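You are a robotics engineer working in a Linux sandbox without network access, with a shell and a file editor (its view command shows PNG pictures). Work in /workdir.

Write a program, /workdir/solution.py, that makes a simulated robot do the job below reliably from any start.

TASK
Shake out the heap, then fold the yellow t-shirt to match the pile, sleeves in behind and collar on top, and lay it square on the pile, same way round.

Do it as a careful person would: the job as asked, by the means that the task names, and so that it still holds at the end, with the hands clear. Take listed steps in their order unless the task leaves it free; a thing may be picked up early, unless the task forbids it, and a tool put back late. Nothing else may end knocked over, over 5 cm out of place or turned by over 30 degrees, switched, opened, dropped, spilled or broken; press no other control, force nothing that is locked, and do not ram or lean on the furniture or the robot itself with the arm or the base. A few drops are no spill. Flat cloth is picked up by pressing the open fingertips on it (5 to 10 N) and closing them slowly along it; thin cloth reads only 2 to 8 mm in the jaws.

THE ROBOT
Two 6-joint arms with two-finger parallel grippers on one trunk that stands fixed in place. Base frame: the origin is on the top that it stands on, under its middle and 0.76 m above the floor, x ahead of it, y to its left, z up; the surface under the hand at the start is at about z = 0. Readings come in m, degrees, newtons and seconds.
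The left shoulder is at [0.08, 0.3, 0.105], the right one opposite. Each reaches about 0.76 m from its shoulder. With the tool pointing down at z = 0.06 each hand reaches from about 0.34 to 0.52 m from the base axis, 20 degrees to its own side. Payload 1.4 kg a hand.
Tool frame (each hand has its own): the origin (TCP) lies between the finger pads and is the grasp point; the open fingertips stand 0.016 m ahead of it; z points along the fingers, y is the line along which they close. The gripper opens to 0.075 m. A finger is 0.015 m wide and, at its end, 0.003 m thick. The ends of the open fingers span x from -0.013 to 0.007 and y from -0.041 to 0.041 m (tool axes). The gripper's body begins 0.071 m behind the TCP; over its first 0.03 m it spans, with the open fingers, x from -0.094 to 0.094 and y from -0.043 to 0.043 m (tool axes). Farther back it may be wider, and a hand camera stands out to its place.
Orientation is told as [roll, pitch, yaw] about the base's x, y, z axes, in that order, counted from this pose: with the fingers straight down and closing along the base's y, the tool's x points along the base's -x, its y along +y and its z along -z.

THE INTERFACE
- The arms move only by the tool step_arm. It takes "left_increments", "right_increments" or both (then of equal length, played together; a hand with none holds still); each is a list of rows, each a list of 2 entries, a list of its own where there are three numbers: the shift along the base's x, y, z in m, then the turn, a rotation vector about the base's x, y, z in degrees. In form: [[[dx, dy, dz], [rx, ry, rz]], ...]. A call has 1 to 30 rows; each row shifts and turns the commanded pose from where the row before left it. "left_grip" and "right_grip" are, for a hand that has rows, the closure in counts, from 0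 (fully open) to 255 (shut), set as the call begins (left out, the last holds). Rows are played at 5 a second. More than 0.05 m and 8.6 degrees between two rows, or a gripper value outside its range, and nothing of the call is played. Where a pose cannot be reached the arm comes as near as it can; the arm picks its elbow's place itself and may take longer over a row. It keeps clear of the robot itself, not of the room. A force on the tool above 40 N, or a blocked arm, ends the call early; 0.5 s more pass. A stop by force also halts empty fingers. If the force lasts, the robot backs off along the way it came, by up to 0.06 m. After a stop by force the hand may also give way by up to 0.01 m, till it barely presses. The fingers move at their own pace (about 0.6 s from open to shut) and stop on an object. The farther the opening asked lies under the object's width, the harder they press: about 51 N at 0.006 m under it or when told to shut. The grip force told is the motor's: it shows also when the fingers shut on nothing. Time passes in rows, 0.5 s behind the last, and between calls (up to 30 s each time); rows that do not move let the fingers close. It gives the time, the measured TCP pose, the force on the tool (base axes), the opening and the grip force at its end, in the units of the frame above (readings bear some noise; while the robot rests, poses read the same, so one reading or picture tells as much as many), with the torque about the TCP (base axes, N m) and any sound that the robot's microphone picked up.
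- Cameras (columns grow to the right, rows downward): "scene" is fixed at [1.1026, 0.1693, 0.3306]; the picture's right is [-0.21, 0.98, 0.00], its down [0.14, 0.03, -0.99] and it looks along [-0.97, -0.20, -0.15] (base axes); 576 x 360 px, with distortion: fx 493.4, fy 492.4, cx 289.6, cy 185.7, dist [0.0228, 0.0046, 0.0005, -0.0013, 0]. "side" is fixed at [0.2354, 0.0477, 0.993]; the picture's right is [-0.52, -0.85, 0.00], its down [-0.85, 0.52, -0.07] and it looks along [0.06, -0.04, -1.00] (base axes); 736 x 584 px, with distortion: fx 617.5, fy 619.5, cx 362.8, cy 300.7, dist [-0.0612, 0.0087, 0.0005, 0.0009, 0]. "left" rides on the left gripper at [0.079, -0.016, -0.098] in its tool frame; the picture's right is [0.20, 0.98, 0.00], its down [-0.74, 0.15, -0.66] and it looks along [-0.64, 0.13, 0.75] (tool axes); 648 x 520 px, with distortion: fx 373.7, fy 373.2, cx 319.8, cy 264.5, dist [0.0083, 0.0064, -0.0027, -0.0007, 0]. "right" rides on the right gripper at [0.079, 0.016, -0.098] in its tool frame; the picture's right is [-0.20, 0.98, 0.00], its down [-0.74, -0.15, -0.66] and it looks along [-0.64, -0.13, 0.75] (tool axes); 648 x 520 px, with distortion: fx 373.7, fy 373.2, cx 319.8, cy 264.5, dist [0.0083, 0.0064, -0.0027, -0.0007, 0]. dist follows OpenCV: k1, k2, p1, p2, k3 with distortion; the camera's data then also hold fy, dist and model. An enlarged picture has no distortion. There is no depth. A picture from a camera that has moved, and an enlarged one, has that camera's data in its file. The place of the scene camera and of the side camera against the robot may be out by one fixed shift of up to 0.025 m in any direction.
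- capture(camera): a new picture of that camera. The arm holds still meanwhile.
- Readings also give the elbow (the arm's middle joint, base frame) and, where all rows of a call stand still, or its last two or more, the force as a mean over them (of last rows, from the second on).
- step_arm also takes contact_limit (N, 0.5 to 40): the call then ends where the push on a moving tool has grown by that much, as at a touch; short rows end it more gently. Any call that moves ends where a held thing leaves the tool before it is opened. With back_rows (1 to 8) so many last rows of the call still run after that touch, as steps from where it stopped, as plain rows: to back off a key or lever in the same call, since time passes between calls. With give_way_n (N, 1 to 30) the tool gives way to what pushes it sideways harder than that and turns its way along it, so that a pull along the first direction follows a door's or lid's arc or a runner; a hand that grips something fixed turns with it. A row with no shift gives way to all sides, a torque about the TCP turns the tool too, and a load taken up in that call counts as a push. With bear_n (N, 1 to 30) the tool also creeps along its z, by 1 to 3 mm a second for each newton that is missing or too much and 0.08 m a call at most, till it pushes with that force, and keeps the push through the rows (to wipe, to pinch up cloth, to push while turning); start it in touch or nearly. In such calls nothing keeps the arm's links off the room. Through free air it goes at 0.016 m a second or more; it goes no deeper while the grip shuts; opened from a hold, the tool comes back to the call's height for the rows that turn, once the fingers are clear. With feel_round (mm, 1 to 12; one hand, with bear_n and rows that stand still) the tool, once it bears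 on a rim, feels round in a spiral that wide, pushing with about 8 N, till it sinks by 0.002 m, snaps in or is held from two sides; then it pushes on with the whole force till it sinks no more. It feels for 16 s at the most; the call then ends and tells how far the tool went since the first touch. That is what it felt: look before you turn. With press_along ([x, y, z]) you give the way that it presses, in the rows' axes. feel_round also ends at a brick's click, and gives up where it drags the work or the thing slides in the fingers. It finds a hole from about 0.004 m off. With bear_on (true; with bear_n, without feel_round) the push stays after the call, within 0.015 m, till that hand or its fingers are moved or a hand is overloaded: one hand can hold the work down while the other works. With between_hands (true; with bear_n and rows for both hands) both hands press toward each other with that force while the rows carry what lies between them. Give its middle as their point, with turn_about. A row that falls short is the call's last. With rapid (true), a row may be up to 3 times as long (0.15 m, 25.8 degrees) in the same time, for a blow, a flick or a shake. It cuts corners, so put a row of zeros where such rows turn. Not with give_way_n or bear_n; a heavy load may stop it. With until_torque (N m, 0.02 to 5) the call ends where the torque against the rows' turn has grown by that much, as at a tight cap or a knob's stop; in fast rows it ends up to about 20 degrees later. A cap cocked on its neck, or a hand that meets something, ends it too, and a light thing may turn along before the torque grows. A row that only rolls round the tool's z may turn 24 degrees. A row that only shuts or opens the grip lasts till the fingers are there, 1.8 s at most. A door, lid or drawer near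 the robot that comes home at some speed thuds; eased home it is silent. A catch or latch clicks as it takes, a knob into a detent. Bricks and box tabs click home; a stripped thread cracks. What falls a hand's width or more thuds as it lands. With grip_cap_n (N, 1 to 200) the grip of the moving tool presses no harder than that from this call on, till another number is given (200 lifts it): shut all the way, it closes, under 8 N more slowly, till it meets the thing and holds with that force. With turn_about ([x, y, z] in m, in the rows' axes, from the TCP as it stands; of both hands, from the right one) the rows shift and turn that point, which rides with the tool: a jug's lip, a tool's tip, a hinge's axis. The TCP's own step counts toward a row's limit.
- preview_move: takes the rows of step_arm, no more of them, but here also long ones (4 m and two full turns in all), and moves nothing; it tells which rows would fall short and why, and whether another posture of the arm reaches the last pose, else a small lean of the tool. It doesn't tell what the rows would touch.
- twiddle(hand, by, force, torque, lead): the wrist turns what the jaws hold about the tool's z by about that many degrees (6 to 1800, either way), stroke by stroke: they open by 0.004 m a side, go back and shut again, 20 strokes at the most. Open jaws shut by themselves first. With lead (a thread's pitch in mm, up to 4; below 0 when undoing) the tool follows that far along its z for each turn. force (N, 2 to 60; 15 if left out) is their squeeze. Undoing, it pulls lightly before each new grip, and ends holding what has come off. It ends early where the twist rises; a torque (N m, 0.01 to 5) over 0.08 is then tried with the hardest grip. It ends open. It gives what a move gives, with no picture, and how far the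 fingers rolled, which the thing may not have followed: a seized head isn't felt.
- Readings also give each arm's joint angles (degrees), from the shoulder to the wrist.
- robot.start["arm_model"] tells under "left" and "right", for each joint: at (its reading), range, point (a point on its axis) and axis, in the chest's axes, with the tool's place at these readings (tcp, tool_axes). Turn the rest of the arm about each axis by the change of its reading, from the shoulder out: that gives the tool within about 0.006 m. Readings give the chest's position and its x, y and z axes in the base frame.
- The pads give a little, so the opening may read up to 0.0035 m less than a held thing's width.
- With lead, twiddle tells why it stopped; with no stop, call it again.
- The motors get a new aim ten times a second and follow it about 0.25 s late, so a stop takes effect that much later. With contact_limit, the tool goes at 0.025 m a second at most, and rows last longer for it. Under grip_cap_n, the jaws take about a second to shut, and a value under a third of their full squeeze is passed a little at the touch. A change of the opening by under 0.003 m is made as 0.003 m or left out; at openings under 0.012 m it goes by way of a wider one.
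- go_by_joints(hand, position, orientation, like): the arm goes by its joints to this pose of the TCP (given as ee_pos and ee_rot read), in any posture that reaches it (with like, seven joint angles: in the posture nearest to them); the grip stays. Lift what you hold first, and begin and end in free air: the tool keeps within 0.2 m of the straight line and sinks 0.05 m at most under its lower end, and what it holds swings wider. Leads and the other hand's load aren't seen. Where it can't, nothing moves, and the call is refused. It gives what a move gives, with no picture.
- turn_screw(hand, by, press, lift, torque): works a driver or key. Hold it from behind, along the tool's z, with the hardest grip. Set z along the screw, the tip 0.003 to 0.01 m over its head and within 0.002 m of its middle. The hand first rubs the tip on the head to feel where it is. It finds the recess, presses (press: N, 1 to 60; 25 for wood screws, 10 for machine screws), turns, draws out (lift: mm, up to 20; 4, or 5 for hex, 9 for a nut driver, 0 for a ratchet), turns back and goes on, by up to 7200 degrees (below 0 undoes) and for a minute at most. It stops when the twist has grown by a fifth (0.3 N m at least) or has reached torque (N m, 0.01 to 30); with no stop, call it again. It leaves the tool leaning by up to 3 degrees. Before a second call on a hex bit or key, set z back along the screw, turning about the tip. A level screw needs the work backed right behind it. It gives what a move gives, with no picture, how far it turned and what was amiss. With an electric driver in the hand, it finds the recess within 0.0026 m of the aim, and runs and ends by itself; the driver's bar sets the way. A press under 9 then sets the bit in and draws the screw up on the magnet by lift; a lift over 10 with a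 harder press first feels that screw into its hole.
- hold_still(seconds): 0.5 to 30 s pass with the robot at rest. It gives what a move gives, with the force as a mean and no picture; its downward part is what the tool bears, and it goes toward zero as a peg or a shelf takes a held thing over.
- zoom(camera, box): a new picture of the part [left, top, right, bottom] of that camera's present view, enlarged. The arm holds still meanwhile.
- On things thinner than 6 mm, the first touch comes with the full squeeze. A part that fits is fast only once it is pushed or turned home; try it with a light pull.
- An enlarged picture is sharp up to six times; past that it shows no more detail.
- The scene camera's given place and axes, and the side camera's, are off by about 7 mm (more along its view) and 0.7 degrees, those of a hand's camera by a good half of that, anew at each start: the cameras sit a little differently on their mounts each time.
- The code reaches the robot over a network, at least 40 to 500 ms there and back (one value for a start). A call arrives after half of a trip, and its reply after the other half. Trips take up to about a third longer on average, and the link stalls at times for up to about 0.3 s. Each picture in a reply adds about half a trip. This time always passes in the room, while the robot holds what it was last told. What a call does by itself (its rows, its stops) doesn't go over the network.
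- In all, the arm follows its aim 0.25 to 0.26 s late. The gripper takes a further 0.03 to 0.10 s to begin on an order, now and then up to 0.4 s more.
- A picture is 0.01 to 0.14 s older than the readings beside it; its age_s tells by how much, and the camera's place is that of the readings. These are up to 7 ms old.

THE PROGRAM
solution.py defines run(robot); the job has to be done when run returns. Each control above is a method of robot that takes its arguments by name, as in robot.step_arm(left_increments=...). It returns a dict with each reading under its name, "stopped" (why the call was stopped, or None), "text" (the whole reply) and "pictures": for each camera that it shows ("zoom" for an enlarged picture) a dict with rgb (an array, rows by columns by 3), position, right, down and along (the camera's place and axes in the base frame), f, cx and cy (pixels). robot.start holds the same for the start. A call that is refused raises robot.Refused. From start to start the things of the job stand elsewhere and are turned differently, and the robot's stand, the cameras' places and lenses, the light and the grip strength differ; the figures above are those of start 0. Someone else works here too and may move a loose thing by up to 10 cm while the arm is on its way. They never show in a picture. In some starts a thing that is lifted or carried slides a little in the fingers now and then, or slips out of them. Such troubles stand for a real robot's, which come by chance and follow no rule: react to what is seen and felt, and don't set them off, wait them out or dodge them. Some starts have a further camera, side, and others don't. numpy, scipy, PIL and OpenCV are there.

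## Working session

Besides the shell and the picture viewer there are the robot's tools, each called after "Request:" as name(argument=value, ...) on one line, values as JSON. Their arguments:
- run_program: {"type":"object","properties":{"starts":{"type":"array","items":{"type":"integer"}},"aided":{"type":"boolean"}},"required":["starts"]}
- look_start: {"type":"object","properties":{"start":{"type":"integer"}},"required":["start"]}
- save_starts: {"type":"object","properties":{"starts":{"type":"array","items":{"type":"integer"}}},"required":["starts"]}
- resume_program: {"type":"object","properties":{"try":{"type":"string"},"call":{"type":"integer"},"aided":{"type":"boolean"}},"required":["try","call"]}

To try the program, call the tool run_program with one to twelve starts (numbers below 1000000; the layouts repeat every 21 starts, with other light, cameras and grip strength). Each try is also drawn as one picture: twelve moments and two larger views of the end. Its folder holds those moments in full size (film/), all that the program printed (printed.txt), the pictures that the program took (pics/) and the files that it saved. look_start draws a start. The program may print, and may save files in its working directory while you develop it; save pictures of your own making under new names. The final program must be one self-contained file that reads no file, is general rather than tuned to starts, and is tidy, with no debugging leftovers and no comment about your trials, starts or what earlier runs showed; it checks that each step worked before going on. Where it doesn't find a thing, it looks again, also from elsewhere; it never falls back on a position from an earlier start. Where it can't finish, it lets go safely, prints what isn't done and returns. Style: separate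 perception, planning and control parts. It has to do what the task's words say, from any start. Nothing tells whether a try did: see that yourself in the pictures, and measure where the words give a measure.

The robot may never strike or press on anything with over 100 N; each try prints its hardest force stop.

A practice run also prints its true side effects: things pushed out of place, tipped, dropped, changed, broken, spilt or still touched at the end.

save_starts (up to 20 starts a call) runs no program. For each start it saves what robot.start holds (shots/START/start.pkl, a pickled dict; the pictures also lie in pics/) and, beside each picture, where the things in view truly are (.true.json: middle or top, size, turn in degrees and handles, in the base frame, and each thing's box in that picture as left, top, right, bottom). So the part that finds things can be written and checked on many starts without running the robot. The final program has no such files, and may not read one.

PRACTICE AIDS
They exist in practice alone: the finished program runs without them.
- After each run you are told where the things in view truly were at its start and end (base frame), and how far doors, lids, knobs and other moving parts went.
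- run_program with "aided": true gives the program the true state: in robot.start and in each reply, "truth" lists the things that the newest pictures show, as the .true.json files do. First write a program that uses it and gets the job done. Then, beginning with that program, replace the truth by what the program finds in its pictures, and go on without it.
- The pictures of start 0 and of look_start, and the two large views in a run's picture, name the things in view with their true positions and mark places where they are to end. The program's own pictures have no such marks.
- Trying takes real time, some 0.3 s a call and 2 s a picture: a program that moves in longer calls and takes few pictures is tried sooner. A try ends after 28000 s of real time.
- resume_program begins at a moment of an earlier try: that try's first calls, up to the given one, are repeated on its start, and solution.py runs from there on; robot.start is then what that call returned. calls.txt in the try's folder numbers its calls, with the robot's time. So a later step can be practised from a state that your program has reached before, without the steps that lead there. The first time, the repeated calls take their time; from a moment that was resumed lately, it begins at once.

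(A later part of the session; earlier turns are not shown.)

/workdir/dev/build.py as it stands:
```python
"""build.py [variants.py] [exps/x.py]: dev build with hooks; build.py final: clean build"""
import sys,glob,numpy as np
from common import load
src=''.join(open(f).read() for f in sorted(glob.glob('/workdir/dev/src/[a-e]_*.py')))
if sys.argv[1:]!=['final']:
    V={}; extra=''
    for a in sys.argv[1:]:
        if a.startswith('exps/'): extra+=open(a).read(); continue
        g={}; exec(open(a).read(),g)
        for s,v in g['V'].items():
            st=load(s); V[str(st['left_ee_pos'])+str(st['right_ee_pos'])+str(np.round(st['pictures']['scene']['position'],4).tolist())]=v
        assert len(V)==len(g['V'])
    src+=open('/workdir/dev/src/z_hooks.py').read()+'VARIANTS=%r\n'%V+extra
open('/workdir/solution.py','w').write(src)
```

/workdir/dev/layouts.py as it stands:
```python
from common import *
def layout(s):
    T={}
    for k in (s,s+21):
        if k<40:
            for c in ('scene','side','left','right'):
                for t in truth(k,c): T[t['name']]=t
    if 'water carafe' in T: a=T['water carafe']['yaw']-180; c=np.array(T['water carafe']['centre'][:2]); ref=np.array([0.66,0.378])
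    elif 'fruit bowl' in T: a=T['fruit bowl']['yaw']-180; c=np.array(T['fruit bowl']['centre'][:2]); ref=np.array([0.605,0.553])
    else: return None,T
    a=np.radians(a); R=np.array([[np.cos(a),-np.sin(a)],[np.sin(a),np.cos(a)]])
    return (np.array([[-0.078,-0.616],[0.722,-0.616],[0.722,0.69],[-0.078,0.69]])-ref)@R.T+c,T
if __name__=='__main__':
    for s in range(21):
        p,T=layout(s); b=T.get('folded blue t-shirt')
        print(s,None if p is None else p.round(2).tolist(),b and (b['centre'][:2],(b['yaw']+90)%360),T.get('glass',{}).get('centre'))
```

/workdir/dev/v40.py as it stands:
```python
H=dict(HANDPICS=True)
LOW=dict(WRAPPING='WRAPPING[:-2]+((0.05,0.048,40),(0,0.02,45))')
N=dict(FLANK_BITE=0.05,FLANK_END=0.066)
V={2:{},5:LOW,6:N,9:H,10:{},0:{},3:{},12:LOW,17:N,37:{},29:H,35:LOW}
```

```bash
cd /workdir/dev; sed -n 330,650p src/b_perception.py; cat src/z_hooks.py
```

```text
    """The border's straight stretches of about the hem's length, the one most like the hem first."""
    border, shade = smooth_border(scene), shade_of(scene.light, scene.shirt)
    inward = inward_along(scene, border)
    polygon = cv2.approxPolyDP(border.astype(np.float32), 0.006, True)[:, 0]
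    edges = []
    for first, last in itertools.permutations([norm(border - p).argmin() for p in polygon], 2):
        index = (first + np.arange((last - first) % len(border) + 1)) % len(border)
        ends = border[[first, last]]
        length, chord = norm(ends[1] - ends[0]), Frame(ends[0], angle_of(ends[1] - ends[0]))
        crooked = np.abs(chord.local(border[index])[:, 1]).max()
        if not 0.2 < length < 0.36 or crooked > 0.03 or len(index) * CELL > 1.2 * length:
            continue
        sense = 1 if inward[index].sum(0) @ chord.axes[1] > 0 else -1
        into = sense * chord.axes[1]
        beyond = border[[first - 18, (last + 18) % len(border)]] - ends
        turns = np.degrees(np.arctan2(beyond @ into, (beyond @ chord.axes[0]) * (-1, 1)))
        stitch = max(np.median(sample(shade, border[index[5:-5]] + d * into)) for d in np.arange(0.009, 0.014, 0.0015))
        merit = (np.clip(turns / 80, -1, 1).sum() - abs(length - 0.29) / 0.2 - crooked / 0.04
                 + 0.5 * np.clip(stitch / 0.02, 0, 1))
        if collar.merit > COLLAR_SHOWS:
            merit += np.clip((collar.frame.local(ends.mean(0))[0] - 0.27) / 0.08, -2, 0.5)
        edges.append(Edge(merit, ends[::sense]))
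    return sorted(edges, key=lambda edge: -edge.merit)


Folded = namedtuple("Folded", "frame seen misfit sure")


def find_folded(mask, hidden, light, angles=range(0, 360, 30)):
    """A folded shirt's frame, the share of its outline that is seen, the misfit there, and
    whether its neckline bears the direction out."""
    depth, known = depth_in(mask) * CELL, (~grown(hidden, 3)).astype(np.float32)

    def frame_at(x):
        return Frame(Frame(x[:2] * 0.01, x[2] * 3).world(-FOLDED_MIDDLE), x[2] * 3)

    def gaps(x):
        outline = frame_at(x).world(FOLDED_OUTLINE)
        seen = sample(known, outline)
        return np.r_[np.arctan(sample(depth, outline) / 0.008) * seen, 0.6 * (1 - seen)]

    shade, fits = shade_of(light, mask), []
    for angle in angles:
        fit = optimize.least_squares(gaps, vec(*MAP_PLACES[mask].mean(0) * 100, angle / 3),
                                     jac=lambda x: slopes(gaps, x), max_nfev=15)
        fits.append((fit.cost, frame_at(fit.x)))
    fits = [(cost, frame, neckline_strength(shade, frame)) for cost, frame in sorted(fits, key=lambda f: f[0])[:6]]
    _, frame, neckline = min(fits, key=lambda fit: fit[0] - 500 * min(fit[2], 0.04))
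    outline = frame.world(FOLDED_OUTLINE)
    seen = sample(known, outline) > 0.5
    misfit = np.abs(sample(depth, outline[seen])).mean() if seen.any() else math.inf
    return Folded(frame, seen.mean(), misfit, neckline > 0.025)


def find_pile(scene):
    """The pile's top shirt, or None."""
    labels, light = scene.merged(PILE_TOP - 0.004)
    top = patch_near(closed(labels == PILE_BLUE, 2), vec(0.35, 0), 0.012)
    if top is None:
        return None
    return find_folded(ndimage.binary_fill_holes(top), (labels == UNSEEN) | (labels == SHIRT), light)


def shade_of(light, mask, sizes=(0.8, 4)):
    """How much darker each cell of a garment is than the cloth around it; the sizes are in cells."""
    inner = (~grown(~mask, 2)).astype(np.float32)
    log = np.log(light + 5)
    near, far = (cv2.GaussianBlur(log * inner, (0, 0), s) / (cv2.GaussianBlur(inner, (0, 0), s) + 1e-4)
                 for s in sizes)
    return (far - near) * inner


def neckline_strength(shade, frame, asides=(-0.008, -0.004, 0, 0.004, 0.008)):
    """How plainly the deep front neckline shows below the collar's tips at this frame."""
    a = np.radians(np.linspace(-62, 62, 30))
    depth, width, aside = (g[..., None] for g in np.meshgrid(
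        np.arange(0.048, 0.076, 0.002), (0.056, 0.062, 0.068), asides))
    arcs = np.stack([depth * np.cos(a), width * np.sin(a) + aside], -1)
    return float(np.median(sample(shade, frame.world(arcs)), -1).max())


def border_place(scene, start, toward, length):
    """The place that far along the silhouette's border from a start."""
    border = smooth_border(scene)
    i = norm(border - start).argmin()
    sense = 1 if (border[(i + 8) % len(border)] - border[i - 8]) @ toward > 0 else -1
    return border[(i + sense * round(length / CELL)) % len(border)]


def inward_at(scene, place):
    """The direction in which one gets deepest into the silhouette from a place."""
    ways = np.array([unit(angle) for angle in range(0, 360, 15)])
    return ways[sample(scene.depth, place + 0.015 * ways).argmax()]


def filling(outline, step=0.01):
    """Points that fill an outline evenly."""
    outline = np.asarray(outline, np.float32)
    grid = np.stack(np.meshgrid(*(np.arange(lo + step / 2, hi, step)
                                  for lo, hi in zip(outline.min(0), outline.max(0)))), -1).reshape(-1, 2)
    return grid[[cv2.pointPolygonTest(outline, tuple(map(float, p)), False) > 0 for p in grid]]


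def extent(points, frame, side, stations):
    """How far points reach to one side of a frame's middle line, at stations along it."""
    u, t = frame.local(points).T
    return np.array([(side * t[np.abs(u - station) < 0.005]).max(initial=0) for station in stations])


def line_through(x, y):
    """The slope and the offset of the line that suits most of the points."""
    i, j = np.triu_indices(len(x), len(x) // 3)
    slope = np.median((y[j] - y[i]) / (x[j] - x[i]))
    return vec(slope, np.median(y - slope * x))


Laid = namedtuple("Laid", "frame length waist whole rumpled")


def lying_length(scene, frame):
    u, t = frame.local(scene.points).T
    return min(u[np.abs(t - lane) < 0.012].max(initial=0) for lane in (-0.05, 0, 0.05))


def find_laid(scene, collar):
    """The shirt as it lies open: its frame and length; how far it reaches to the narrower side at
    half its length; the share of the body that is there; and how plainly wrinkles show on the chest."""
    frame = Frame(collar.frame.origin, angle_of(scene.centre - collar.frame.origin))
    for _ in range(3):
        stations = np.arange(0.22, max(lying_length(scene, frame) - 0.045, 0.3), 0.01)
        left, right = (extent(scene.points, frame, side, stations) for side in (1, -1))
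        frame = Frame(frame.origin, frame.angle + math.degrees(np.median((left - right) / 2 / stations)))
    length, wrinkles = lying_length(scene, frame), shade_of(scene.light, scene.shirt, (1.5, 6))
    body, chest = BODY_FILLING[BODY_FILLING[:, 0] < length], filling(mirrored([(0.085, 0.1), (0.26, 0.1)]), 0.004)
    return Laid(frame, length, min(extent(scene.points, frame, side, [SHIRT_LENGTH / 2])[0] for side in (1, -1)),
                np.mean(sample(scene.depth, frame.world(body)) > -0.004) if len(body) else 0,
                np.percentile(np.abs(sample(wrinkles, frame.world(chest))), 97))


BODY_FILLING = filling(mirrored(TOP_EDGE[:4] + [(0.03, 0.1), (0.2, 0.145), (SHIRT_LENGTH, 0.135), (SHIRT_LENGTH, 0)]))
Package = namedtuple("Package", "frame length width stray misfit sure")


def find_package(scene, angle):
    """The folded shirt: its frame, set about its middle as that of the pile is; its size; the most by
    which anything sticks out; how far its outline is from that of the pile's shirts; and whether its
    neckline shows."""
    folded = find_folded(scene.shirt, scene.labels == UNSEEN, scene.light, [angle])
    border = folded.frame.local(scene.border)
    low, high = np.percentile(border, (2, 98), axis=0)
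    stray = np.abs(np.percentile(border, (0, 100), axis=0) - np.percentile(border, (5, 95), axis=0)).max()
    frame = Frame(folded.frame.world((low + high) / 2 - FOLDED_MIDDLE), folded.frame.angle)
    return Package(frame, *(high - low), stray, folded.misfit, folded.sure)


Halved = namedtuple("Halved", "frame length flanks crooked neckline")


def find_neck(shade, frame):
    """How far the front neckline lies to the left of a frame's middle line, and how plainly it shows."""
    asides = np.arange(-0.04, 0.041, 0.002)
    strengths = [max(neckline_strength(shade, Frame(frame.world((u, aside)), frame.angle), (0,)) for u in (-0.02, 0, 0.02))
                 for aside in asides]
    return asides[np.argmax(ndimage.gaussian_filter1d(strengths, 1.5))] * (max(strengths) > FRONT_SHOWS), max(strengths)


def find_halved(scene, angle):
    """The shirt with its lower half behind its upper one, lying at about this angle: its frame, set about
    its middle as that of the pile is; its length; how far its crease runs to each side of the collar;
    how crooked that is; and how plainly the neckline shows."""
    frame, lanes = Frame(scene.centre, angle).ahead(-0.12), np.arange(-0.11, 0.111, 0.005)
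    for _ in range(4):
        crease = extent(scene.points, Frame(frame.origin, frame.angle - 90), 1, -lanes)
        slope, offset = line_through(lanes, crease)
        crooked = np.percentile(np.abs(crease - offset - slope * lanes), 90)
        frame = Frame(frame.world((offset - FOLDED_LENGTH, 0)), frame.angle - math.degrees(math.atan(slope)))
        flanks = vec(*(extent(scene.points, frame, side, [FOLDED_LENGTH - 0.018])[0] for side in (1, -1)))
        frame = Frame(frame.world((0, (flanks[0] - flanks[1]) / 2)), frame.angle)
    u, t = frame.local(scene.points).T
    length = FOLDED_LENGTH - u[np.abs(t) < 0.09].min(initial=FOLDED_LENGTH) - CELL
    aside, neckline = find_neck(shade_of(scene.light, scene.shirt), frame)
    return Halved(Frame(frame.world(((FOLDED_LENGTH - length) / 2, aside)), frame.angle), length,
                  flanks.mean() + vec(-aside, aside), crooked, neckline)


def well_halved(halved):
    return (abs(halved.length - FOLDED_LENGTH) < 0.022 and halved.crooked < 0.012
            and halved.flanks.min() > 0.11 and halved.neckline > FRONT_SHOWS)


def overhang(labels, places, outward):
    """How far the shirt reaches beyond these places in a direction; not a number where that is hidden."""
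    steps = np.arange(-0.07, 0.071, CELL)
    probes = places[:, None] + steps[:, None] * outward
    cloth = sample(opened(labels == SHIRT, 1), probes) > 0.5
    hidden = sample(grown(labels == UNSEEN, 4), probes) > 0.5
    last = (cloth * np.arange(len(steps))).max(1)
    beyond = np.arange(len(steps)) - last[:, None]
    unsure = (hidden & (beyond >= 0) & (beyond < 4)).any(1) & (steps[last] < 0.01)
    return np.where(unsure, np.nan, steps[last])


Overhangs = namedtuple("Overhangs", "far near crease collar neck")
STATIONS, LANES = np.linspace(0.04, 0.2, 16), np.linspace(-0.066, 0.066, 12)


def find_overhangs(scene, pile, side):
    """How far the folded shirt's edges lie beyond those of the pile: the far side and the near one, from
    the collar on; the crease and the collar's end, from the far side on; and how far its neck lies
    toward the near side."""
    half = np.interp(STATIONS, *np.array(FOLDED[4:6]).T)
    sides = [overhang(scene.labels, pile.world(np.c_[STATIONS, sign * half]), sign * pile.axes[1]) for sign in (-side, side)]
    ends = [overhang(scene.labels, pile.world([(u, side * t) for t in LANES]), sign * pile.axes[0])
            for u, sign in ((FOLDED_LENGTH, 1), (0.008, -1))]
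    return Overhangs(*sides, *ends, side * find_neck(shade_of(scene.light, scene.labels == SHIRT), pile)[0])


def worst_of(overhangs):
    """How far a folded shirt is from lying as those of the pile do: over 1 if it is too far."""
    edges = np.abs(overhangs.far), overhangs.near, np.abs(overhangs.crease), np.abs(overhangs.collar) - 0.006
    return max(abs(overhangs.neck), *(np.sort(np.nan_to_num(edge))[-2] for edge in edges)) / 0.022


def untidiness(package):
    """How far a folded shirt is from being like those of the pile: over 1 if it is too far."""
    return max(abs(package.length - FOLDED_LENGTH) / 0.021, abs(package.width - FOLDED_WIDTH) / 0.025,
               package.stray / 0.015, package.misfit / 0.008)


def off_square(scene, package, pile):
    """How far the folded shirt's edges and its direction are from those of the pile: over 1 if too far."""
    edges = np.percentile(pile.local(scene.border), (2, 98), axis=0)
    wished = [(0, -FOLDED_WIDTH / 2), (FOLDED_LENGTH, FOLDED_WIDTH / 2)]
    return max(np.abs(edges - wished).max() / 0.021, abs(wrap(package.frame.angle - pile.angle)) / 10)


def folded_mask(frame):
    mask = np.zeros(MAP_SHAPE, np.uint8)
    cv2.fillPoly(mask, [np.round(cell_of(frame.world(FOLDED_OUTLINE))[:, ::-1]).astype(np.int32)], 1)
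    return mask > 0


def pile_stands(scene, frame):
    """Whether what shows of the pile's top, and of the table round it, still suits this frame."""
    labels = scene.merged(PILE_TOP - 0.004)[0]
    depth = depth_in(folded_mask(frame)) * CELL
    amiss = (labels == PILE_BLUE) & (depth < -0.012) | (labels == TABLE) & (depth > 0.008)
    return opened(amiss, 1).sum() * CELL ** 2 < 0.0005


def offset_seen(scene, view, place, sag):
    """How far a close view shows the cloth near a place from where the scene has it, and the misfit left."""
    half, search, band = 60, 25, 0.008
    labels = view.laid(view.labels, scene.z + sag)
    near = np.clip(depth_in(closed(labels == SHIRT, 2)) * CELL, -band, band)
    spread = 0.03 + 0.5 * max(sample(scene.depth, place[None])[0], 0)
    weight = (~grown(labels == UNSEEN, 4) * np.where(np.abs(near) < band, 1, 0.1)
              * np.exp(-0.5 * (norm(MAP_PLACES - place) / spread) ** 2))
    row, column = np.round(cell_of(place)).astype(int)

    def window(grid, size):
        return cv2.getRectSubPix(grid.astype(np.float32), (2 * size + 1,) * 2, (float(column), float(row)))

    weight = window(weight, half)
    cost = cv2.matchTemplate(window(np.clip(scene.depth, -band, band), half + search), window(near, half),
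                             cv2.TM_SQDIFF, mask=np.sqrt(weight)) / (weight.sum() + 1e-6)
    offsets = (search - np.moveaxis(np.indices(cost.shape), 0, -1)) * CELL
    best = np.unravel_index((cost + 4e-6 * np.log1p((norm(offsets) / 0.012) ** 2)).argmin(), cost.shape)
    return offsets[best], math.sqrt(max(cost[best], 0))


class Room:
    """What is known of the table: where its top ends and where the pile and other things stand."""

    def __init__(self):
        self.labels = np.zeros(MAP_SHAPE, np.uint8)
        self.edge = self.pile = None

    def learn(self, scene):
        fresh = scene.labels != UNSEEN
        if scene.shirt is not None:
            fresh &= ~grown(scene.shirt, 4)
        self.labels[fresh] = scene.labels[fresh]
        self._measure()

    def learn_pile(self, frame):
        self.labels[folded_mask(frame)] = PILE_BLUE
        self._measure()

    def _measure(self):
        beyond = opened(closed((self.labels == OTHER) | (self.labels == SHIRT), 2), 10)
        self.edge = -depth_in(beyond) * CELL
        self.pile = -depth_in(opened(closed(self.labels >= PILE_BLUE, 3), 5)) * CELL

    def pile_place(self):
        return MAP_PLACES[self.pile < 0].mean(0) if (self.pile < 0).any() else None

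    def free(self, places):
        """Whether the fingers can be set on the table at these places."""
        return (sample(self.edge, places) > 0.015) & (sample(self.pile, places) > PILE_BERTH)

    def ground(self, place):
        """The height of what cloth lies on at a place."""
        return PILE_TOP * (sample(self.pile, place[None])[0] < -0.01)

    def cramped(self, places):
        """How badly the pile or the table's edge is in the way of fingers at these places."""
        return ((np.maximum(PILE_BERTH + 0.015 - sample(self.pile, places), 0) / 0.01) ** 2
                + (np.clip(0.03 - sample(self.edge, places), 0, 0.1) / 0.015) ** 2)

    def hazard(self, places):
        """How bad it is for cloth to lie at these places."""
        return (np.clip((0.015 - sample(self.edge, places)) / 0.03, 0, 4)
                + 1.5 * np.clip((0.015 - sample(self.pile, places)) / 0.03, 0, 2))


# ---- development hooks (not part of the final program)
import builtins, time as _time, os as _os, pickle as _pickle, traceback as _tb
def print(*a,**k):
    with open('log.txt','a') as f: builtins.print(*a,file=f)
def _r(x,n=3):
    if isinstance(x,Frame): return (_r(x.origin),round(wrap(x.angle),1))
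    if isinstance(x,np.ndarray): return np.round(x,n).tolist()
    if isinstance(x,dict): return {k:_r(v,n) for k,v in x.items()}
    if isinstance(x,(tuple,list)): return [_r(v,n) for v in x]
    if isinstance(x,(float,np.floating)): return round(float(x),4)
    return x
class _Spy:
    def __init__(s,robot): s.r=robot; s.start=robot.start; s.Refused=robot.Refused; s.n=0; s.t0=_time.time(); s.truth={}; s.t=0
    def __getattr__(s,k): return getattr(s.r,k)
    def capture(s,camera):
        r=s.r.capture(camera=camera); s.n+=1
        for t in r.get('truth') or []: s.truth[t['name']]=t
        print('[%d] pic %s'%(s.n,camera)); return r
    def step_arm(s,**k):
        l=s.r.step_arm(**k); s.n+=1; s.t=l['time_s']
        names=[f.name for f in _tb.extract_stack()]; tag=[n for n in names if n in('park','hover','pinch','carry','shake','release','peer','stroke','push')]
        o='[%d] %-7s t=%.1f w=%.0f'%(s.n,tag[-1] if tag else '',l['time_s'],_time.time()-s.t0)
        for h in HANDS:
            if h+'_increments' in k:
                R=Rotation.from_euler('xyz',l[h+'_ee_rot'],degrees=True).as_matrix()@DOWN
                o+=' |%s%d %s %s F%s g%s'%(h[0],len(k[h+'_increments']),_r(np.array(l[h+'_ee_pos'])+R@TIP),[round(v) for v in l[h+'_ee_rot']],[round(v) for v in l[h+'_wrist_force']],l[h+'_grip_width'])
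        extra=[x for x in l['text'].split('\n') if x and not x.startswith(('time_s','left_','right_','chest','left joints','right joints','stops so far'))]
        print(o.replace(', ',','),('## '+str(extra)[:400]) if extra else '',('STOPPED '+str(l['stopped'])) if l['stopped'] else ''); return l
def _watch(name,show):
    f=globals()[name]
    def g(*a,**k):
        r=f(*a,**k); print('   ',name,str(show(r,a)).replace(', ',',')); return r
    globals()[name]=g
def _mv(name):
    f=globals()[name]
    def g(*a,**k):
        t=_time.process_time(); r=f(*a,**k); m=r if r is None or isinstance(r,Move) else r[0]
        print(('    MOVE' if m else '    none'),name[5:]+('-hem' if a[-1] is BY_HEM else ''),'  cpu %.1f'%(_time.process_time()-t),m and str({h[0]:_r(p[[GRIP,RELEASE]],2) for h,p in m.paths.items()}).replace(', ',','))
        return r
    globals()[name]=g
for _n in list(globals()):
    if _n.startswith("plan_") and _n!='plan_pair': _mv(_n)
    elif _n.startswith('find_') and _n not in('find_folded','find_edges','find_neck','find_overhangs') or _n in('offset_seen','roomiest','pile_stands','off_square','untidiness','worst_of','corrected'): _watch(_n,lambda r,a:_r(r))
_watch('find_edges',lambda r,a:_r(r[:2]))
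_watch('find_overhangs',lambda r,a:[np.nan_to_num(np.round(np.array(x)*1000),nan=99).astype(int).tolist() for x in r])
_watch('suited',lambda r,a:(list(r[0]),_r(r[1])))
_look=Eyes.look
def _look2(self,*a,**k):
    sc=_look(self,*a,**k); spy=self.robot; y=spy.truth.get('yellow t-shirt')
    print('    LOOK %d views %d area %.4f centre %s shift %s'%(spy.n,len(sc.views),sc.area,_r(sc.centre),_r(self.shift)), y and 'TRUTH c %s top %s open %s neck %s own %s'%(y['centre'],y['top_z'],y['lies_open'],y['neck'],y['own_corners']))
    im=np.zeros(MAP_SHAPE+(3,),np.uint8); best=np.zeros(MAP_SHAPE)
    for v in sc.views:
        m=np.where(v.laid(v.labels,sc.z)==UNSEEN,0,v.steepness()+(v.name=='side')); b=m>best
        im[b]=v.laid(v.rgb,sc.z,True)[b]; best[b]=m[b]
    cv2.imwrite('map_%03d.png'%spy.n,im[...,::-1]); np.savez_compressed('lab_%03d.npz'%spy.n,labels=sc.labels,z=sc.z,room=self.room.labels)
    if spy.t>MAX_T: raise Unfinished('dev time limit')
    return sc
Eyes.look=_look2
_rel=Arms.release
def _rel2(self,hands,*a):
    spy=self.robot
    if PRE_SIDE and 'side' in spy.start['pictures']:
        v=View('side',spy.capture('side')['pictures']['side']); cv2.imwrite('pre_%03d.png'%spy.n,v.laid(v.rgb,CLOTH_Z,True)[...,::-1])
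    if PRE_SCENE: spy.capture('scene')
    return _rel(self,hands,*a)
Arms.release=_rel2
_shk=Arms.shake
def _shk2(self,hands):
    r=_shk(self,hands)
    if PRE_SCENE: self.robot.capture('scene')
    return r
Arms.shake=_shk2
_cry=Arms.carry
def _cry2(self,paths):
    r=_cry(self,paths)
    if PRE_SCENE and 0.13<next(iter(paths.values()))[-1][2]<ALOFT_MAX:
        self.robot.capture('scene'); y=self.robot.truth.get('yellow t-shirt'); print('    ALOFT',y and (y['own_corners'],y['neck']))
    return r
Arms.carry=_cry2
ALOFT_MAX=0.3; PRE_SCENE=True; PRE_SIDE=False
MAX_T=300
_run=run
def run(robot):
    robot.start.setdefault('pictures',{})
    key='scene' in robot.start['pictures'] and str(robot.start['left_ee_pos'])+str(robot.start['right_ee_pos'])+str(np.round(robot.start['pictures']['scene']['position'],4).tolist())
    v=VARIANTS.get(key,{}); globals().update({k:eval(x) if isinstance(x,str) else x for k,x in v.items()}); print('variant',v,_os.getcwd())
    spy=_Spy(robot)
    try: _run(spy)
    except Exception: print(_tb.format_exc())
    for cam in ('scene',): spy.capture(cam)
    print('END',_r({k:{a:b for a,b in t.items() if a!='box'} for k,t in spy.truth.items() if 'shirt' in k}))
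```

```bash
cd /workdir/dev; python3 build.py v40.py exps/w2.py; Q=1 python3 t23.py 5 w; cat fake4.py | head -80
```

```text
5 pile ([0.299,0.301],-160.0) goal ([0.36,0.0],140.0) wrap True [np.float64(1.0)] dmax 0.160 | 5: 1.0 (np.float64(0.51),np.float64(0.62)) | 26: 1.0 (np.float64(0.68),np.float64(0.97))
0 ('l', [0.25, -0.02, 0.13], [-65, -5, 112, 36, 16, -20]) ('r', [0.36, -0.11, 0.13], [25, 16, 82, 84, 27, -108])
1 ('l', [0.25, -0.02, 0.05], [-65, -1, 127, 18, 16, -20]) ('r', [0.36, -0.11, 0.05], [25, 21, 93, 72, 26, -111])
2 ('l', [0.25, -0.02, 0.0], [-65, 5, 133, 6, 16, -20]) ('r', [0.36, -0.11, 0.0], [26, 28, 96, 67, 25, -114])
3 ('l', [0.25, -0.02, 0.02], [-64, 1, 131, 11, 14, -20]) ('r', [0.36, -0.11, 0.02], [25, 24, 95, 70, 26, -114])
4 ('l', [0.26, -0.01, 0.05], [-60, -3, 127, 19, 11, -17]) ('r', [0.37, -0.1, 0.05], [25, 22, 92, 71, 28, -113])
5 ('l', [0.27, 0.01, 0.08], [-56, -6, 122, 27, 7, -14]) ('r', [0.38, -0.08, 0.08], [25, 21, 87, 73, 30, -113])
6 ('l', [0.28, 0.02, 0.11], [-52, -6, 116, 35, 4, -11]) ('r', [0.39, -0.07, 0.11], [26, 20, 83, 73, 31, -112])
7 ('l', [0.29, 0.03, 0.14], [-51, -7, 110, 42, 4, -9]) ('r', [0.4, -0.06, 0.14], [27, 18, 79, 73, 31, -110])
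8 ('l', [0.3, 0.04, 0.17], [-49, -7, 103, 48, 5, -7]) ('r', [0.41, -0.05, 0.17], [28, 17, 75, 73, 31, -108])
9 ('l', [0.31, 0.05, 0.2], [-48, -7, 96, 54, 6, -6]) ('r', [0.41, -0.04, 0.2], [29, 17, 69, 73, 31, -106])
10 ('l', [0.32, 0.06, 0.23], [-46, -6, 89, 60, 8, -4]) ('r', [0.42, -0.03, 0.23], [29, 18, 63, 74, 30, -105])
11 ('l', [0.33, 0.07, 0.26], [-45, -4, 81, 65, 9, -2]) ('r', [0.43, -0.02, 0.26], [30, 20, 56, 75, 30, -103])
12 ('l', [0.33, 0.07, 0.28], [-48, -3, 75, 69, 15, -2]) ('r', [0.44, -0.02, 0.28], [30, 18, 55, 72, 30, -102])
13 ('l', [0.33, 0.08, 0.31], [-50, -2, 70, 71, 22, -1]) ('r', [0.44, -0.01, 0.31], [31, 16, 54, 69, 30, -100])
14 ('l', [0.33, 0.08, 0.33], [-53, -1, 65, 73, 28, 0]) ('r', [0.44, -0.01, 0.33], [31, 15, 54, 67, 30, -98])
15 ('l', [0.34, 0.08, 0.35], [-55, 0, 61, 74, 33, 0]) ('r', [0.44, -0.01, 0.35], [31, 14, 53, 63, 30, -96])
16 ('l', [0.34, 0.09, 0.38], [-57, 1, 57, 74, 39, 1]) ('r', [0.45, -0.0, 0.38], [31, 13, 53, 60, 30, -94])
17 ('l', [0.33, 0.09, 0.38], [-57, -1, 58, 75, 41, -4]) ('r', [0.44, 0.02, 0.38], [33, 14, 52, 59, 31, -97])
18 ('l', [0.32, 0.1, 0.38], [-59, -3, 60, 76, 43, -9]) ('r', [0.44, 0.03, 0.38], [34, 16, 51, 58, 31, -99])
19 ('l', [0.31, 0.11, 0.38], [-60, -5, 62, 77, 46, -15]) ('r', [0.44, 0.05, 0.38], [36, 17, 49, 57, 33, -102])
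20 ('l', [0.3, 0.12, 0.38], [-62, -7, 65, 77, 49, -20]) ('r', [0.44, 0.07, 0.38], [37, 19, 48, 56, 34, -105])
21 ('l', [0.3, 0.12, 0.38], [-62, -8, 65, 78, 49, -24]) ('r', [0.43, 0.08, 0.38], [38, 19, 49, 54, 34, -106])
22 ('l', [0.3, 0.12, 0.38], [-62, -10, 66, 79, 49, -27]) ('r', [0.43, 0.09, 0.38], [39, 20, 49, 52, 34, -107])
23 ('l', [0.29, 0.13, 0.38], [-62, -11, 68, 78, 49, -29]) ('r', [0.43, 0.1, 0.38], [40, 20, 50, 51, 35, -109])
24 ('l', [0.29, 0.13, 0.38], [-62, -13, 70, 78, 50, -32]) ('r', [0.43, 0.11, 0.38], [40, 21, 51, 49, 36, -110])
25 ('l', [0.29, 0.14, 0.38], [-63, -15, 72, 77, 51, -34]) ('r', [0.42, 0.12, 0.38], [41, 21, 51, 46, 38, -111])
26 ('l', [0.28, 0.14, 0.38], [-64, -17, 75, 76, 52, -37]) ('r', [0.42, 0.13, 0.38], [41, 22, 52, 44, 39, -112])
27 ('l', [0.28, 0.14, 0.38], [-65, -20, 77, 74, 54, -39]) ('r', [0.42, 0.14, 0.38], [42, 23, 52, 42, 42, -113])
28 ('l', [0.28, 0.15, 0.38], [-65, -21, 77, 75, 53, -40]) ('r', [0.42, 0.15, 0.38], [42, 24, 53, 39, 43, -113])
29 ('l', [0.27, 0.15, 0.38], [-64, -22, 78, 74, 52, -42]) ('r', [0.41, 0.16, 0.38], [42, 24, 54, 36, 45, -113])
30 ('l', [0.27, 0.15, 0.38], [-63, -24, 79, 74, 51, -43]) ('r', [0.41, 0.17, 0.38], [43, 25, 55, 33, 47, -114])
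31 ('l', [0.27, 0.16, 0.38], [-63, -25, 81, 73, 50, -45]) ('r', [0.41, 0.18, 0.38], [43, 26, 55, 30, 49, -114])
32 ('l', [0.27, 0.16, 0.38], [-63, -27, 82, 72, 50, -46]) ('r', [0.4, 0.19, 0.38], [44, 27, 55, 28, 50, -114])
33 ('l', [0.27, 0.16, 0.38], [-63, -29, 84, 71, 51, -48]) ('r', [0.4, 0.2, 0.38], [44, 28, 55, 25, 51, -114])
34 ('l', [0.26, 0.17, 0.38], [-64, -31, 86, 70, 52, -50]) ('r', [0.4, 0.21, 0.38], [45, 29, 55, 22, 53, -114])
35 ('l', [0.26, 0.17, 0.38], [-65, -32, 88, 70, 54, -53]) ('r', [0.39, 0.22, 0.38], [46, 30, 55, 19, 53, -114])
36 ('l', [0.26, 0.18, 0.36], [-69, -38, 97, 67, 60, -55]) ('r', [0.39, 0.23, 0.36], [47, 32, 56, 17, 53, -114])
37 ('l', [0.25, 0.2, 0.33], [-73, -43, 105, 67, 66, -58]) ('r', [0.38, 0.25, 0.33], [49, 34, 57, 16, 52, -114])
38 ('l', [0.25, 0.21, 0.31], [-76, -47, 112, 70, 72, -63]) ('r', [0.38, 0.26, 0.31], [50, 36, 58, 13, 51, -113])
39 ('l', [0.24, 0.22, 0.31], [-73, -46, 109, 75, 67, -66]) ('r', [0.38, 0.27, 0.31], [50, 36, 58, 13, 51, -113])
40 ('l', [0.24, 0.22, 0.3], [30, -49, 114, 64, -60, 1]) ('r', [0.37, 0.27, 0.3], [51, 37, 58, 13, 50, -113])
41 ('l', [0.24, 0.23, 0.3], [30, -47, 112, 69, -57, 4]) ('r', [0.37, 0.28, 0.3], [52, 38, 57, 14, 49, -113])
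42 ('l', [0.24, 0.23, 0.29], [28, -46, 109, 71, -52, 5]) ('r', [0.37, 0.28, 0.29], [52, 38, 57, 14, 47, -113])
43 ('l', [0.24, 0.24, 0.28], [25, -45, 108, 73, -46, 3]) ('r', [0.37, 0.29, 0.28], [53, 39, 57, 14, 46, -113])
44 ('l', [0.24, 0.24, 0.28], [20, -44, 106, 74, -38, 1]) ('r', [0.37, 0.29, 0.28], [54, 39, 57, 14, 46, -113])
45 ('l', [0.23, 0.25, 0.27], [13, -44, 104, 75, -29, -3]) ('r', [0.36, 0.3, 0.27], [54, 40, 56, 14, 45, -113])
46 ('l', [0.23, 0.25, 0.27], [5, -43, 103, 75, -18, -7]) ('r', [0.36, 0.3, 0.27], [54, 42, 55, 15, 46, -113])
47 ('l', [0.23, 0.26, 0.26], [-4, -43, 103, 75, -7, -11]) ('r', [0.36, 0.31, 0.26], [55, 43, 54, 15, 46, -114])
48 ('l', [0.23, 0.26, 0.26], [-13, -43, 103, 76, 4, -15]) ('r', [0.36, 0.31, 0.26], [55, 44, 54, 13, 46, -113])
49 ('l', [0.23, 0.27, 0.25], [-22, -42, 104, 78, 15, -20]) ('r', [0.36, 0.32, 0.25], [55, 45, 53, 13, 46, -113])
50 ('l', [0.22, 0.27, 0.25], [-30, -41, 104, 81, 24, -25]) ('r', [0.35, 0.32, 0.25], [56, 45, 54, 11, 46, -113])
51 ('l', [0.21, 0.3, 0.24], [-22, -41, 105, 83, 22, -20]) ('r', [0.35, 0.34, 0.24], [58, 49, 54, 2, 45, -111])
52 ('l', [0.21, 0.32, 0.23], [-12, -41, 106, 84, 19, -13]) ('r', [0.34, 0.37, 0.23], [60, 53, 53, -7, 43, -108])
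53 ('l', [0.2, 0.34, 0.22], [-3, -41, 108, 84, 17, -6]) ('r', [0.33, 0.39, 0.22], [62, 60, 48, -15, 42, -105])
54 ('l', [0.19, 0.37, 0.21], [4, -39, 110, 84, 19, -2]) ('r', [0.32, 0.41, 0.21], [63, 68, 39, -20, 40, -102])
55 ('l', [0.19, 0.37, 0.18], [-1, -39, 117, 82, 24, -10]) ('r', [0.32, 0.41, 0.18], [63, 71, 39, -20, 43, -102])
56 ('l', [0.2, 0.35, 0.16], [-12, -36, 121, 82, 29, -25]) ('r', [0.33, 0.4, 0.16], [61, 66, 47, -18, 47, -104])
57 ('l', [0.2, 0.33, 0.14], [-20, -31, 124, 81, 32, -38]) ('r', [0.33, 0.38, 0.14], [59, 64, 51, -13, 52, -106])
58 ('l', [0.21, 0.31, 0.12], [-28, -27, 125, 81, 34, -50]) ('r', [0.34, 0.35, 0.12], [56, 62, 55, -9, 56, -107])
59 ('l', [0.22, 0.28, 0.11], [-36, -24, 127, 78, 37, -59]) ('r', [0.35, 0.33, 0.11], [54, 60, 60, -8, 59, -109])
60 ('l', [0.23, 0.26, 0.09], [-44, -24, 131, 73, 40, -64]) ('r', [0.36, 0.31, 0.09], [52, 58, 63, -4, 61, -110])
61 ('l', [0.24, 0.24, 0.08], [-48, -19, 131, 70, 41, -68]) ('r', [0.37, 0.29, 0.08], [50, 57, 65, 1, 64, -112])
62 ('l', [0.24, 0.22, 0.07], [-52, -14, 131, 65, 41, -69]) ('r', [0.38, 0.26, 0.07], [47, 56, 67, 7, 66, -114])
63 ('l', [0.24, 0.2, 0.11], [-60, -15, 124, 75, 45, -75]) ('r', [0.38, 0.24, 0.11], [45, 50, 66, 16, 67, -114])
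64 ('l', [0.27, 0.18, 0.18], [-57, -12, 106, 83, 48, -69]) ('r', [0.38, 0.24, 0.18], [45, 50, 50, 34, 68, -113])
"""stand-in: kinematic arms (every row checked) and a drawn cloth.  fake3.py STARTS [noside] [K=V ...]"""
import sys,os,importlib.util,numpy as np,cv2
sys.path.insert(0,'/workdir/dev')
from common import *
from layouts import layout
A=np.array
def module():
    sp=importlib.util.spec_from_file_location('sol','/workdir/solution.py'); m=importlib.util.module_from_spec(sp); sp.loader.exec_module(m); return m
m=module(); RES=0.0015; ORG=A([-0.3,-0.9]); SH=(900,1200)
def px(p): return np.round(((A(p)-ORG)/RES)[...,::-1]*16).astype(np.int32)
def fill(im,p,c): cv2.fillPoly(im,[px(p)],c,cv2.LINE_8,4)
def line(im,p,c,w=2): cv2.polylines(im,[px(p)],False,c,w,cv2.LINE_AA,4)
YEL=(185,140,35,255); DARK=(160,120,30,255); an=np.radians(np.linspace(-80,80,30))
FRONT=np.c_[0.06*np.cos(an),0.062*np.sin(an)]; SEAM=m.mirrored(m.TOP_EDGE[:3])+(0.012,0)
def move(im,F0,F1,flip=1):
    src=A([[0,0],[0.1,0],[0,0.1]]); M=cv2.getAffineTransform(np.float32(px(F0.world(src))/16),np.float32(px(F1.world(src*(flip,1)))/16))
    return cv2.warpAffine(im,M,SH[::-1],flags=cv2.INTER_NEAREST)
GRID=np.moveaxis(np.indices(SH),0,-1)*RES+ORG
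class F:
    class Refused(Exception): pass
    def __init__(s,n,side=True):
        s.start=load(n); s.st=dict(s.start,text='',stopped=None); s.bad=[]; s.path=None; s.z=0.004; s.acts=[]
        if not side: s.start['pictures'].pop('side')
        tp,T=layout(n%21); tp=layout(0)[0]+0.02 if tp is None else tp; s.bg=np.zeros(SH+(4,),np.uint8); s.bg[:]=(150,125,95,255); fill(s.bg,tp,(160,162,168,255))
        b=T.get('folded blue t-shirt') or dict(centre=[0.75,0.02],yaw=169); s.pf=m.Frame(m.Frame(b['centre'][:2],b['yaw']-90).world((-0.1115,0)),b['yaw']-90)
        s.pile=np.zeros_like(s.bg); fill(s.pile,s.pf.world(m.FOLDED_OUTLINE),(70,115,160,255)); line(s.pile,s.pf.world(FRONT),(58,98,138,255),5)
        p=load(n)['pictures']['side']; uv=project(p,np.dstack([GRID,np.full(SH,0.004)])).astype(np.float32)
        ye=(cv2.remap(m.classify(p['rgb']),uv[...,0],uv[...,1],cv2.INTER_NEAREST)==m.SHIRT)&(m.norm(GRID-T['yellow t-shirt']['centre'][:2])<0.17)
        s.cloth=np.zeros_like(s.bg); s.cloth[m.closed(ye,3)]=YEL
    def pose(s,h,st=None):
        st=st or s.st; R=m.Rotation.from_euler('xyz',st[h+'_ee_rot'],degrees=True).as_matrix()@m.DOWN; return A(st[h+'_ee_pos'])+R@m.TIP,R
    def preview_move(s,**k): return {'text':'every row is in reach'}
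    def step_arm(s,**k):
        f=3 if k.get('rapid') else 1; was=getattr(s,'bore',False); s.bore='bear_n' in k; st=dict(s.st); lens=set(); notes=[]; hands=[h for h in m.HANDS if h+'_increments' in k]
        if s.path and any(k.get(h+'_grip',255)<250 for h in hands): s.act(s.path); s.path=None
        for h in hands:
            rows=k[h+'_increments']; assert 1<=len(rows)<=30; lens.add(len(rows))
            p=A(st[h+'_ee_pos']); R=s.pose(h)[1]; q0=m.joints_for(h,p+R@m.TIP,R)[0]
            if 'bear_n' in k and h+'_grip' not in k: p=p-A([0,0,0.001])
            for i,(d,w) in enumerate(rows):
                assert np.linalg.norm(d)<=0.05*f and np.linalg.norm(w)<=8.6*f,(d,w)
                p=p+d; R=m.Rotation.from_rotvec(w,degrees=True).as_matrix()@R; tip=p+R@m.TIP; q,mg=m.joints_for(h,tip,R)
                crowd=m.strain(h,tip,R)-max(4-mg,0)
                if mg<-1.5 or np.abs(q-q0).max()>24*min(f,1.7) or crowd>(4 if tip[2]<0.16 else 14): notes.append('%s row %d %s margin %.0f jump %.0f crowd %.0f'%(h[0],i,tip.round(2),mg,np.abs(q-q0).max(),crowd))
                q0=q
                if s.path is not None and h in s.path: s.path[h].append(tip)
            st[h+'_ee_pos']=p.round(4).tolist(); st[h+'_ee_rot']=m.Rotation.from_matrix(R@m.DOWN.T).as_euler('xyz',degrees=True).round(2).tolist()
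            if h+'_grip' in k: st[h+'_grip_width']=round(max(0.004*was,0.075*(1-k[h+'_grip']/255)),4)
        if was and any(k.get(h+'_grip')==255 for h in hands): s.path={h:[s.pose(h,st)[0]] for h in hands}; s.y0=m.angle_of(s.pose(hands[0],st)[1][:2,1])
        assert len(lens)==1
        st['time_s']+=lens.pop()*0.2+0.8; st['text']=' '.join(notes[:1]+notes[1:][-1:]); s.st=st
        if notes: s.bad.append((len(s.acts),len(notes),notes[len(notes)//2]))
        return st
    def act(s,path):
        P=np.mean([A(v) for v in path.values()],0); top=P[:,2].max(); a,b=P[0,:2],P[-1,:2]; back=m.angle_of(P[-6,:2]-b) if len(P)>6 else 0
        span=m.norm(path['left'][0]-path['right'][0]) if len(path)==2 else 0
        def package(G):
            s.G=G; s.cloth[:]=0; fill(s.cloth,G.world(m.FOLDED_OUTLINE),YEL); line(s.cloth,G.world(FRONT),DARK,5); line(s.cloth,G.world(SEAM),DARK)
        if top>0.42 and len(path)==1:
            s.acts.append('draw'); s.G=G=m.Frame(m.Frame(b,back).world((0.215,0.085)),back-90); s.cloth[:]=0
            fill(s.cloth,G.world(m.mirrored(m.TOP_EDGE+[(0.09,0.23),(0.16,0.2),(0.16,0)])),YEL); line(s.cloth,G.world(SEAM),DARK)
        elif span and getattr(s,'flat',0) and s.z<0.008 and not(top>0.42 and (b[0]>0.52 or b[0]<0.2)):
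            d0,d1=[path['left'][i]-path['right'][i] for i in (0,-1)]; turn=m.wrap(m.angle_of(d1)-m.angle_of(d0)); G=m.Frame((0,0),s.G.angle+turn)
            s.G=G=m.Frame(b-G.world(s.G.local(a)-((0.012,0) if top<0.42 else 0)),G.angle); s.cloth[:]=0; s.z=0.009; O=m.SHIRT_OUTLINE.copy(); O[:,1]=O[:,1].clip(-0.21,0.21); O[:,0]=O[:,0].clip(0,0.226)
            fill(s.cloth,G.world(O),YEL); fill(s.cloth,G.world(m.mirrored([(0.012,0.153),(0.22,0.16)])),YEL); line(s.cloth,G.world(SEAM),DARK); line(s.cloth,G.world(FRONT),(140,105,25,255),5)
            s.acts.append(('double' if top>0.42 else 'halve')+str((G.origin.round(3).tolist(),round(m.wrap(G.angle)))))
        elif top>0.42 and b[0]>0.4:
            s.acts.append('smooth'); s.cloth[:]=0; s.G=G=m.Frame(m.Frame(b,back).world((-0.045,0)),back); s.z=0.004
            O=m.SHIRT_OUTLINE.copy(); O[:,1]=O[:,1].clip(-0.19,0.19); fill(s.cloth,G.world(O),YEL); line(s.cloth,G.world(SEAM),DARK); line(s.cloth,G.world(FRONT),(140,105,25,255),5)
            s.acts.append(str((G.origin.round(2).tolist(),round(m.wrap(G.angle)))))
        elif top>0.42:
            hem=m.norm(a-s.G.origin)>0.3 and s.acts[-1]!='draw'; s.acts.append('hem' if hem else 'shake'); s.cloth[:]=0
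            s.G=G=m.Frame(m.Frame(b,back).world((0.425,0)),back+180) if hem else m.Frame(m.Frame(b,back).world((-0.05,0)),back)
            O=m.SHIRT_OUTLINE.copy(); O[:,1]=O[:,1].clip(-0.19,0.19); O[:,0]=O[:,0].clip(0,0.435 if hem else 1)
            fill(s.cloth,G.world(O),YEL); line(s.cloth,G.world(SEAM),DARK); s.acts.append(str((G.origin.round(2).tolist(),round(m.wrap(G.angle)))))
            s.flat=hem
            if hem: line(s.cloth,G.world(FRONT),(140,105,25,255),5)
        elif span>0.25:
            s.acts.append('tuck'); t=s.G.local(a)[1]; s.cloth[s.G.local(GRID)[...,1]*np.sign(t)>abs(t)+0.006]=0
            G=m.Frame(s.G.origin+b-a,s.G.angle); s.cloth=move(s.cloth,s.G,G); s.G=G
```

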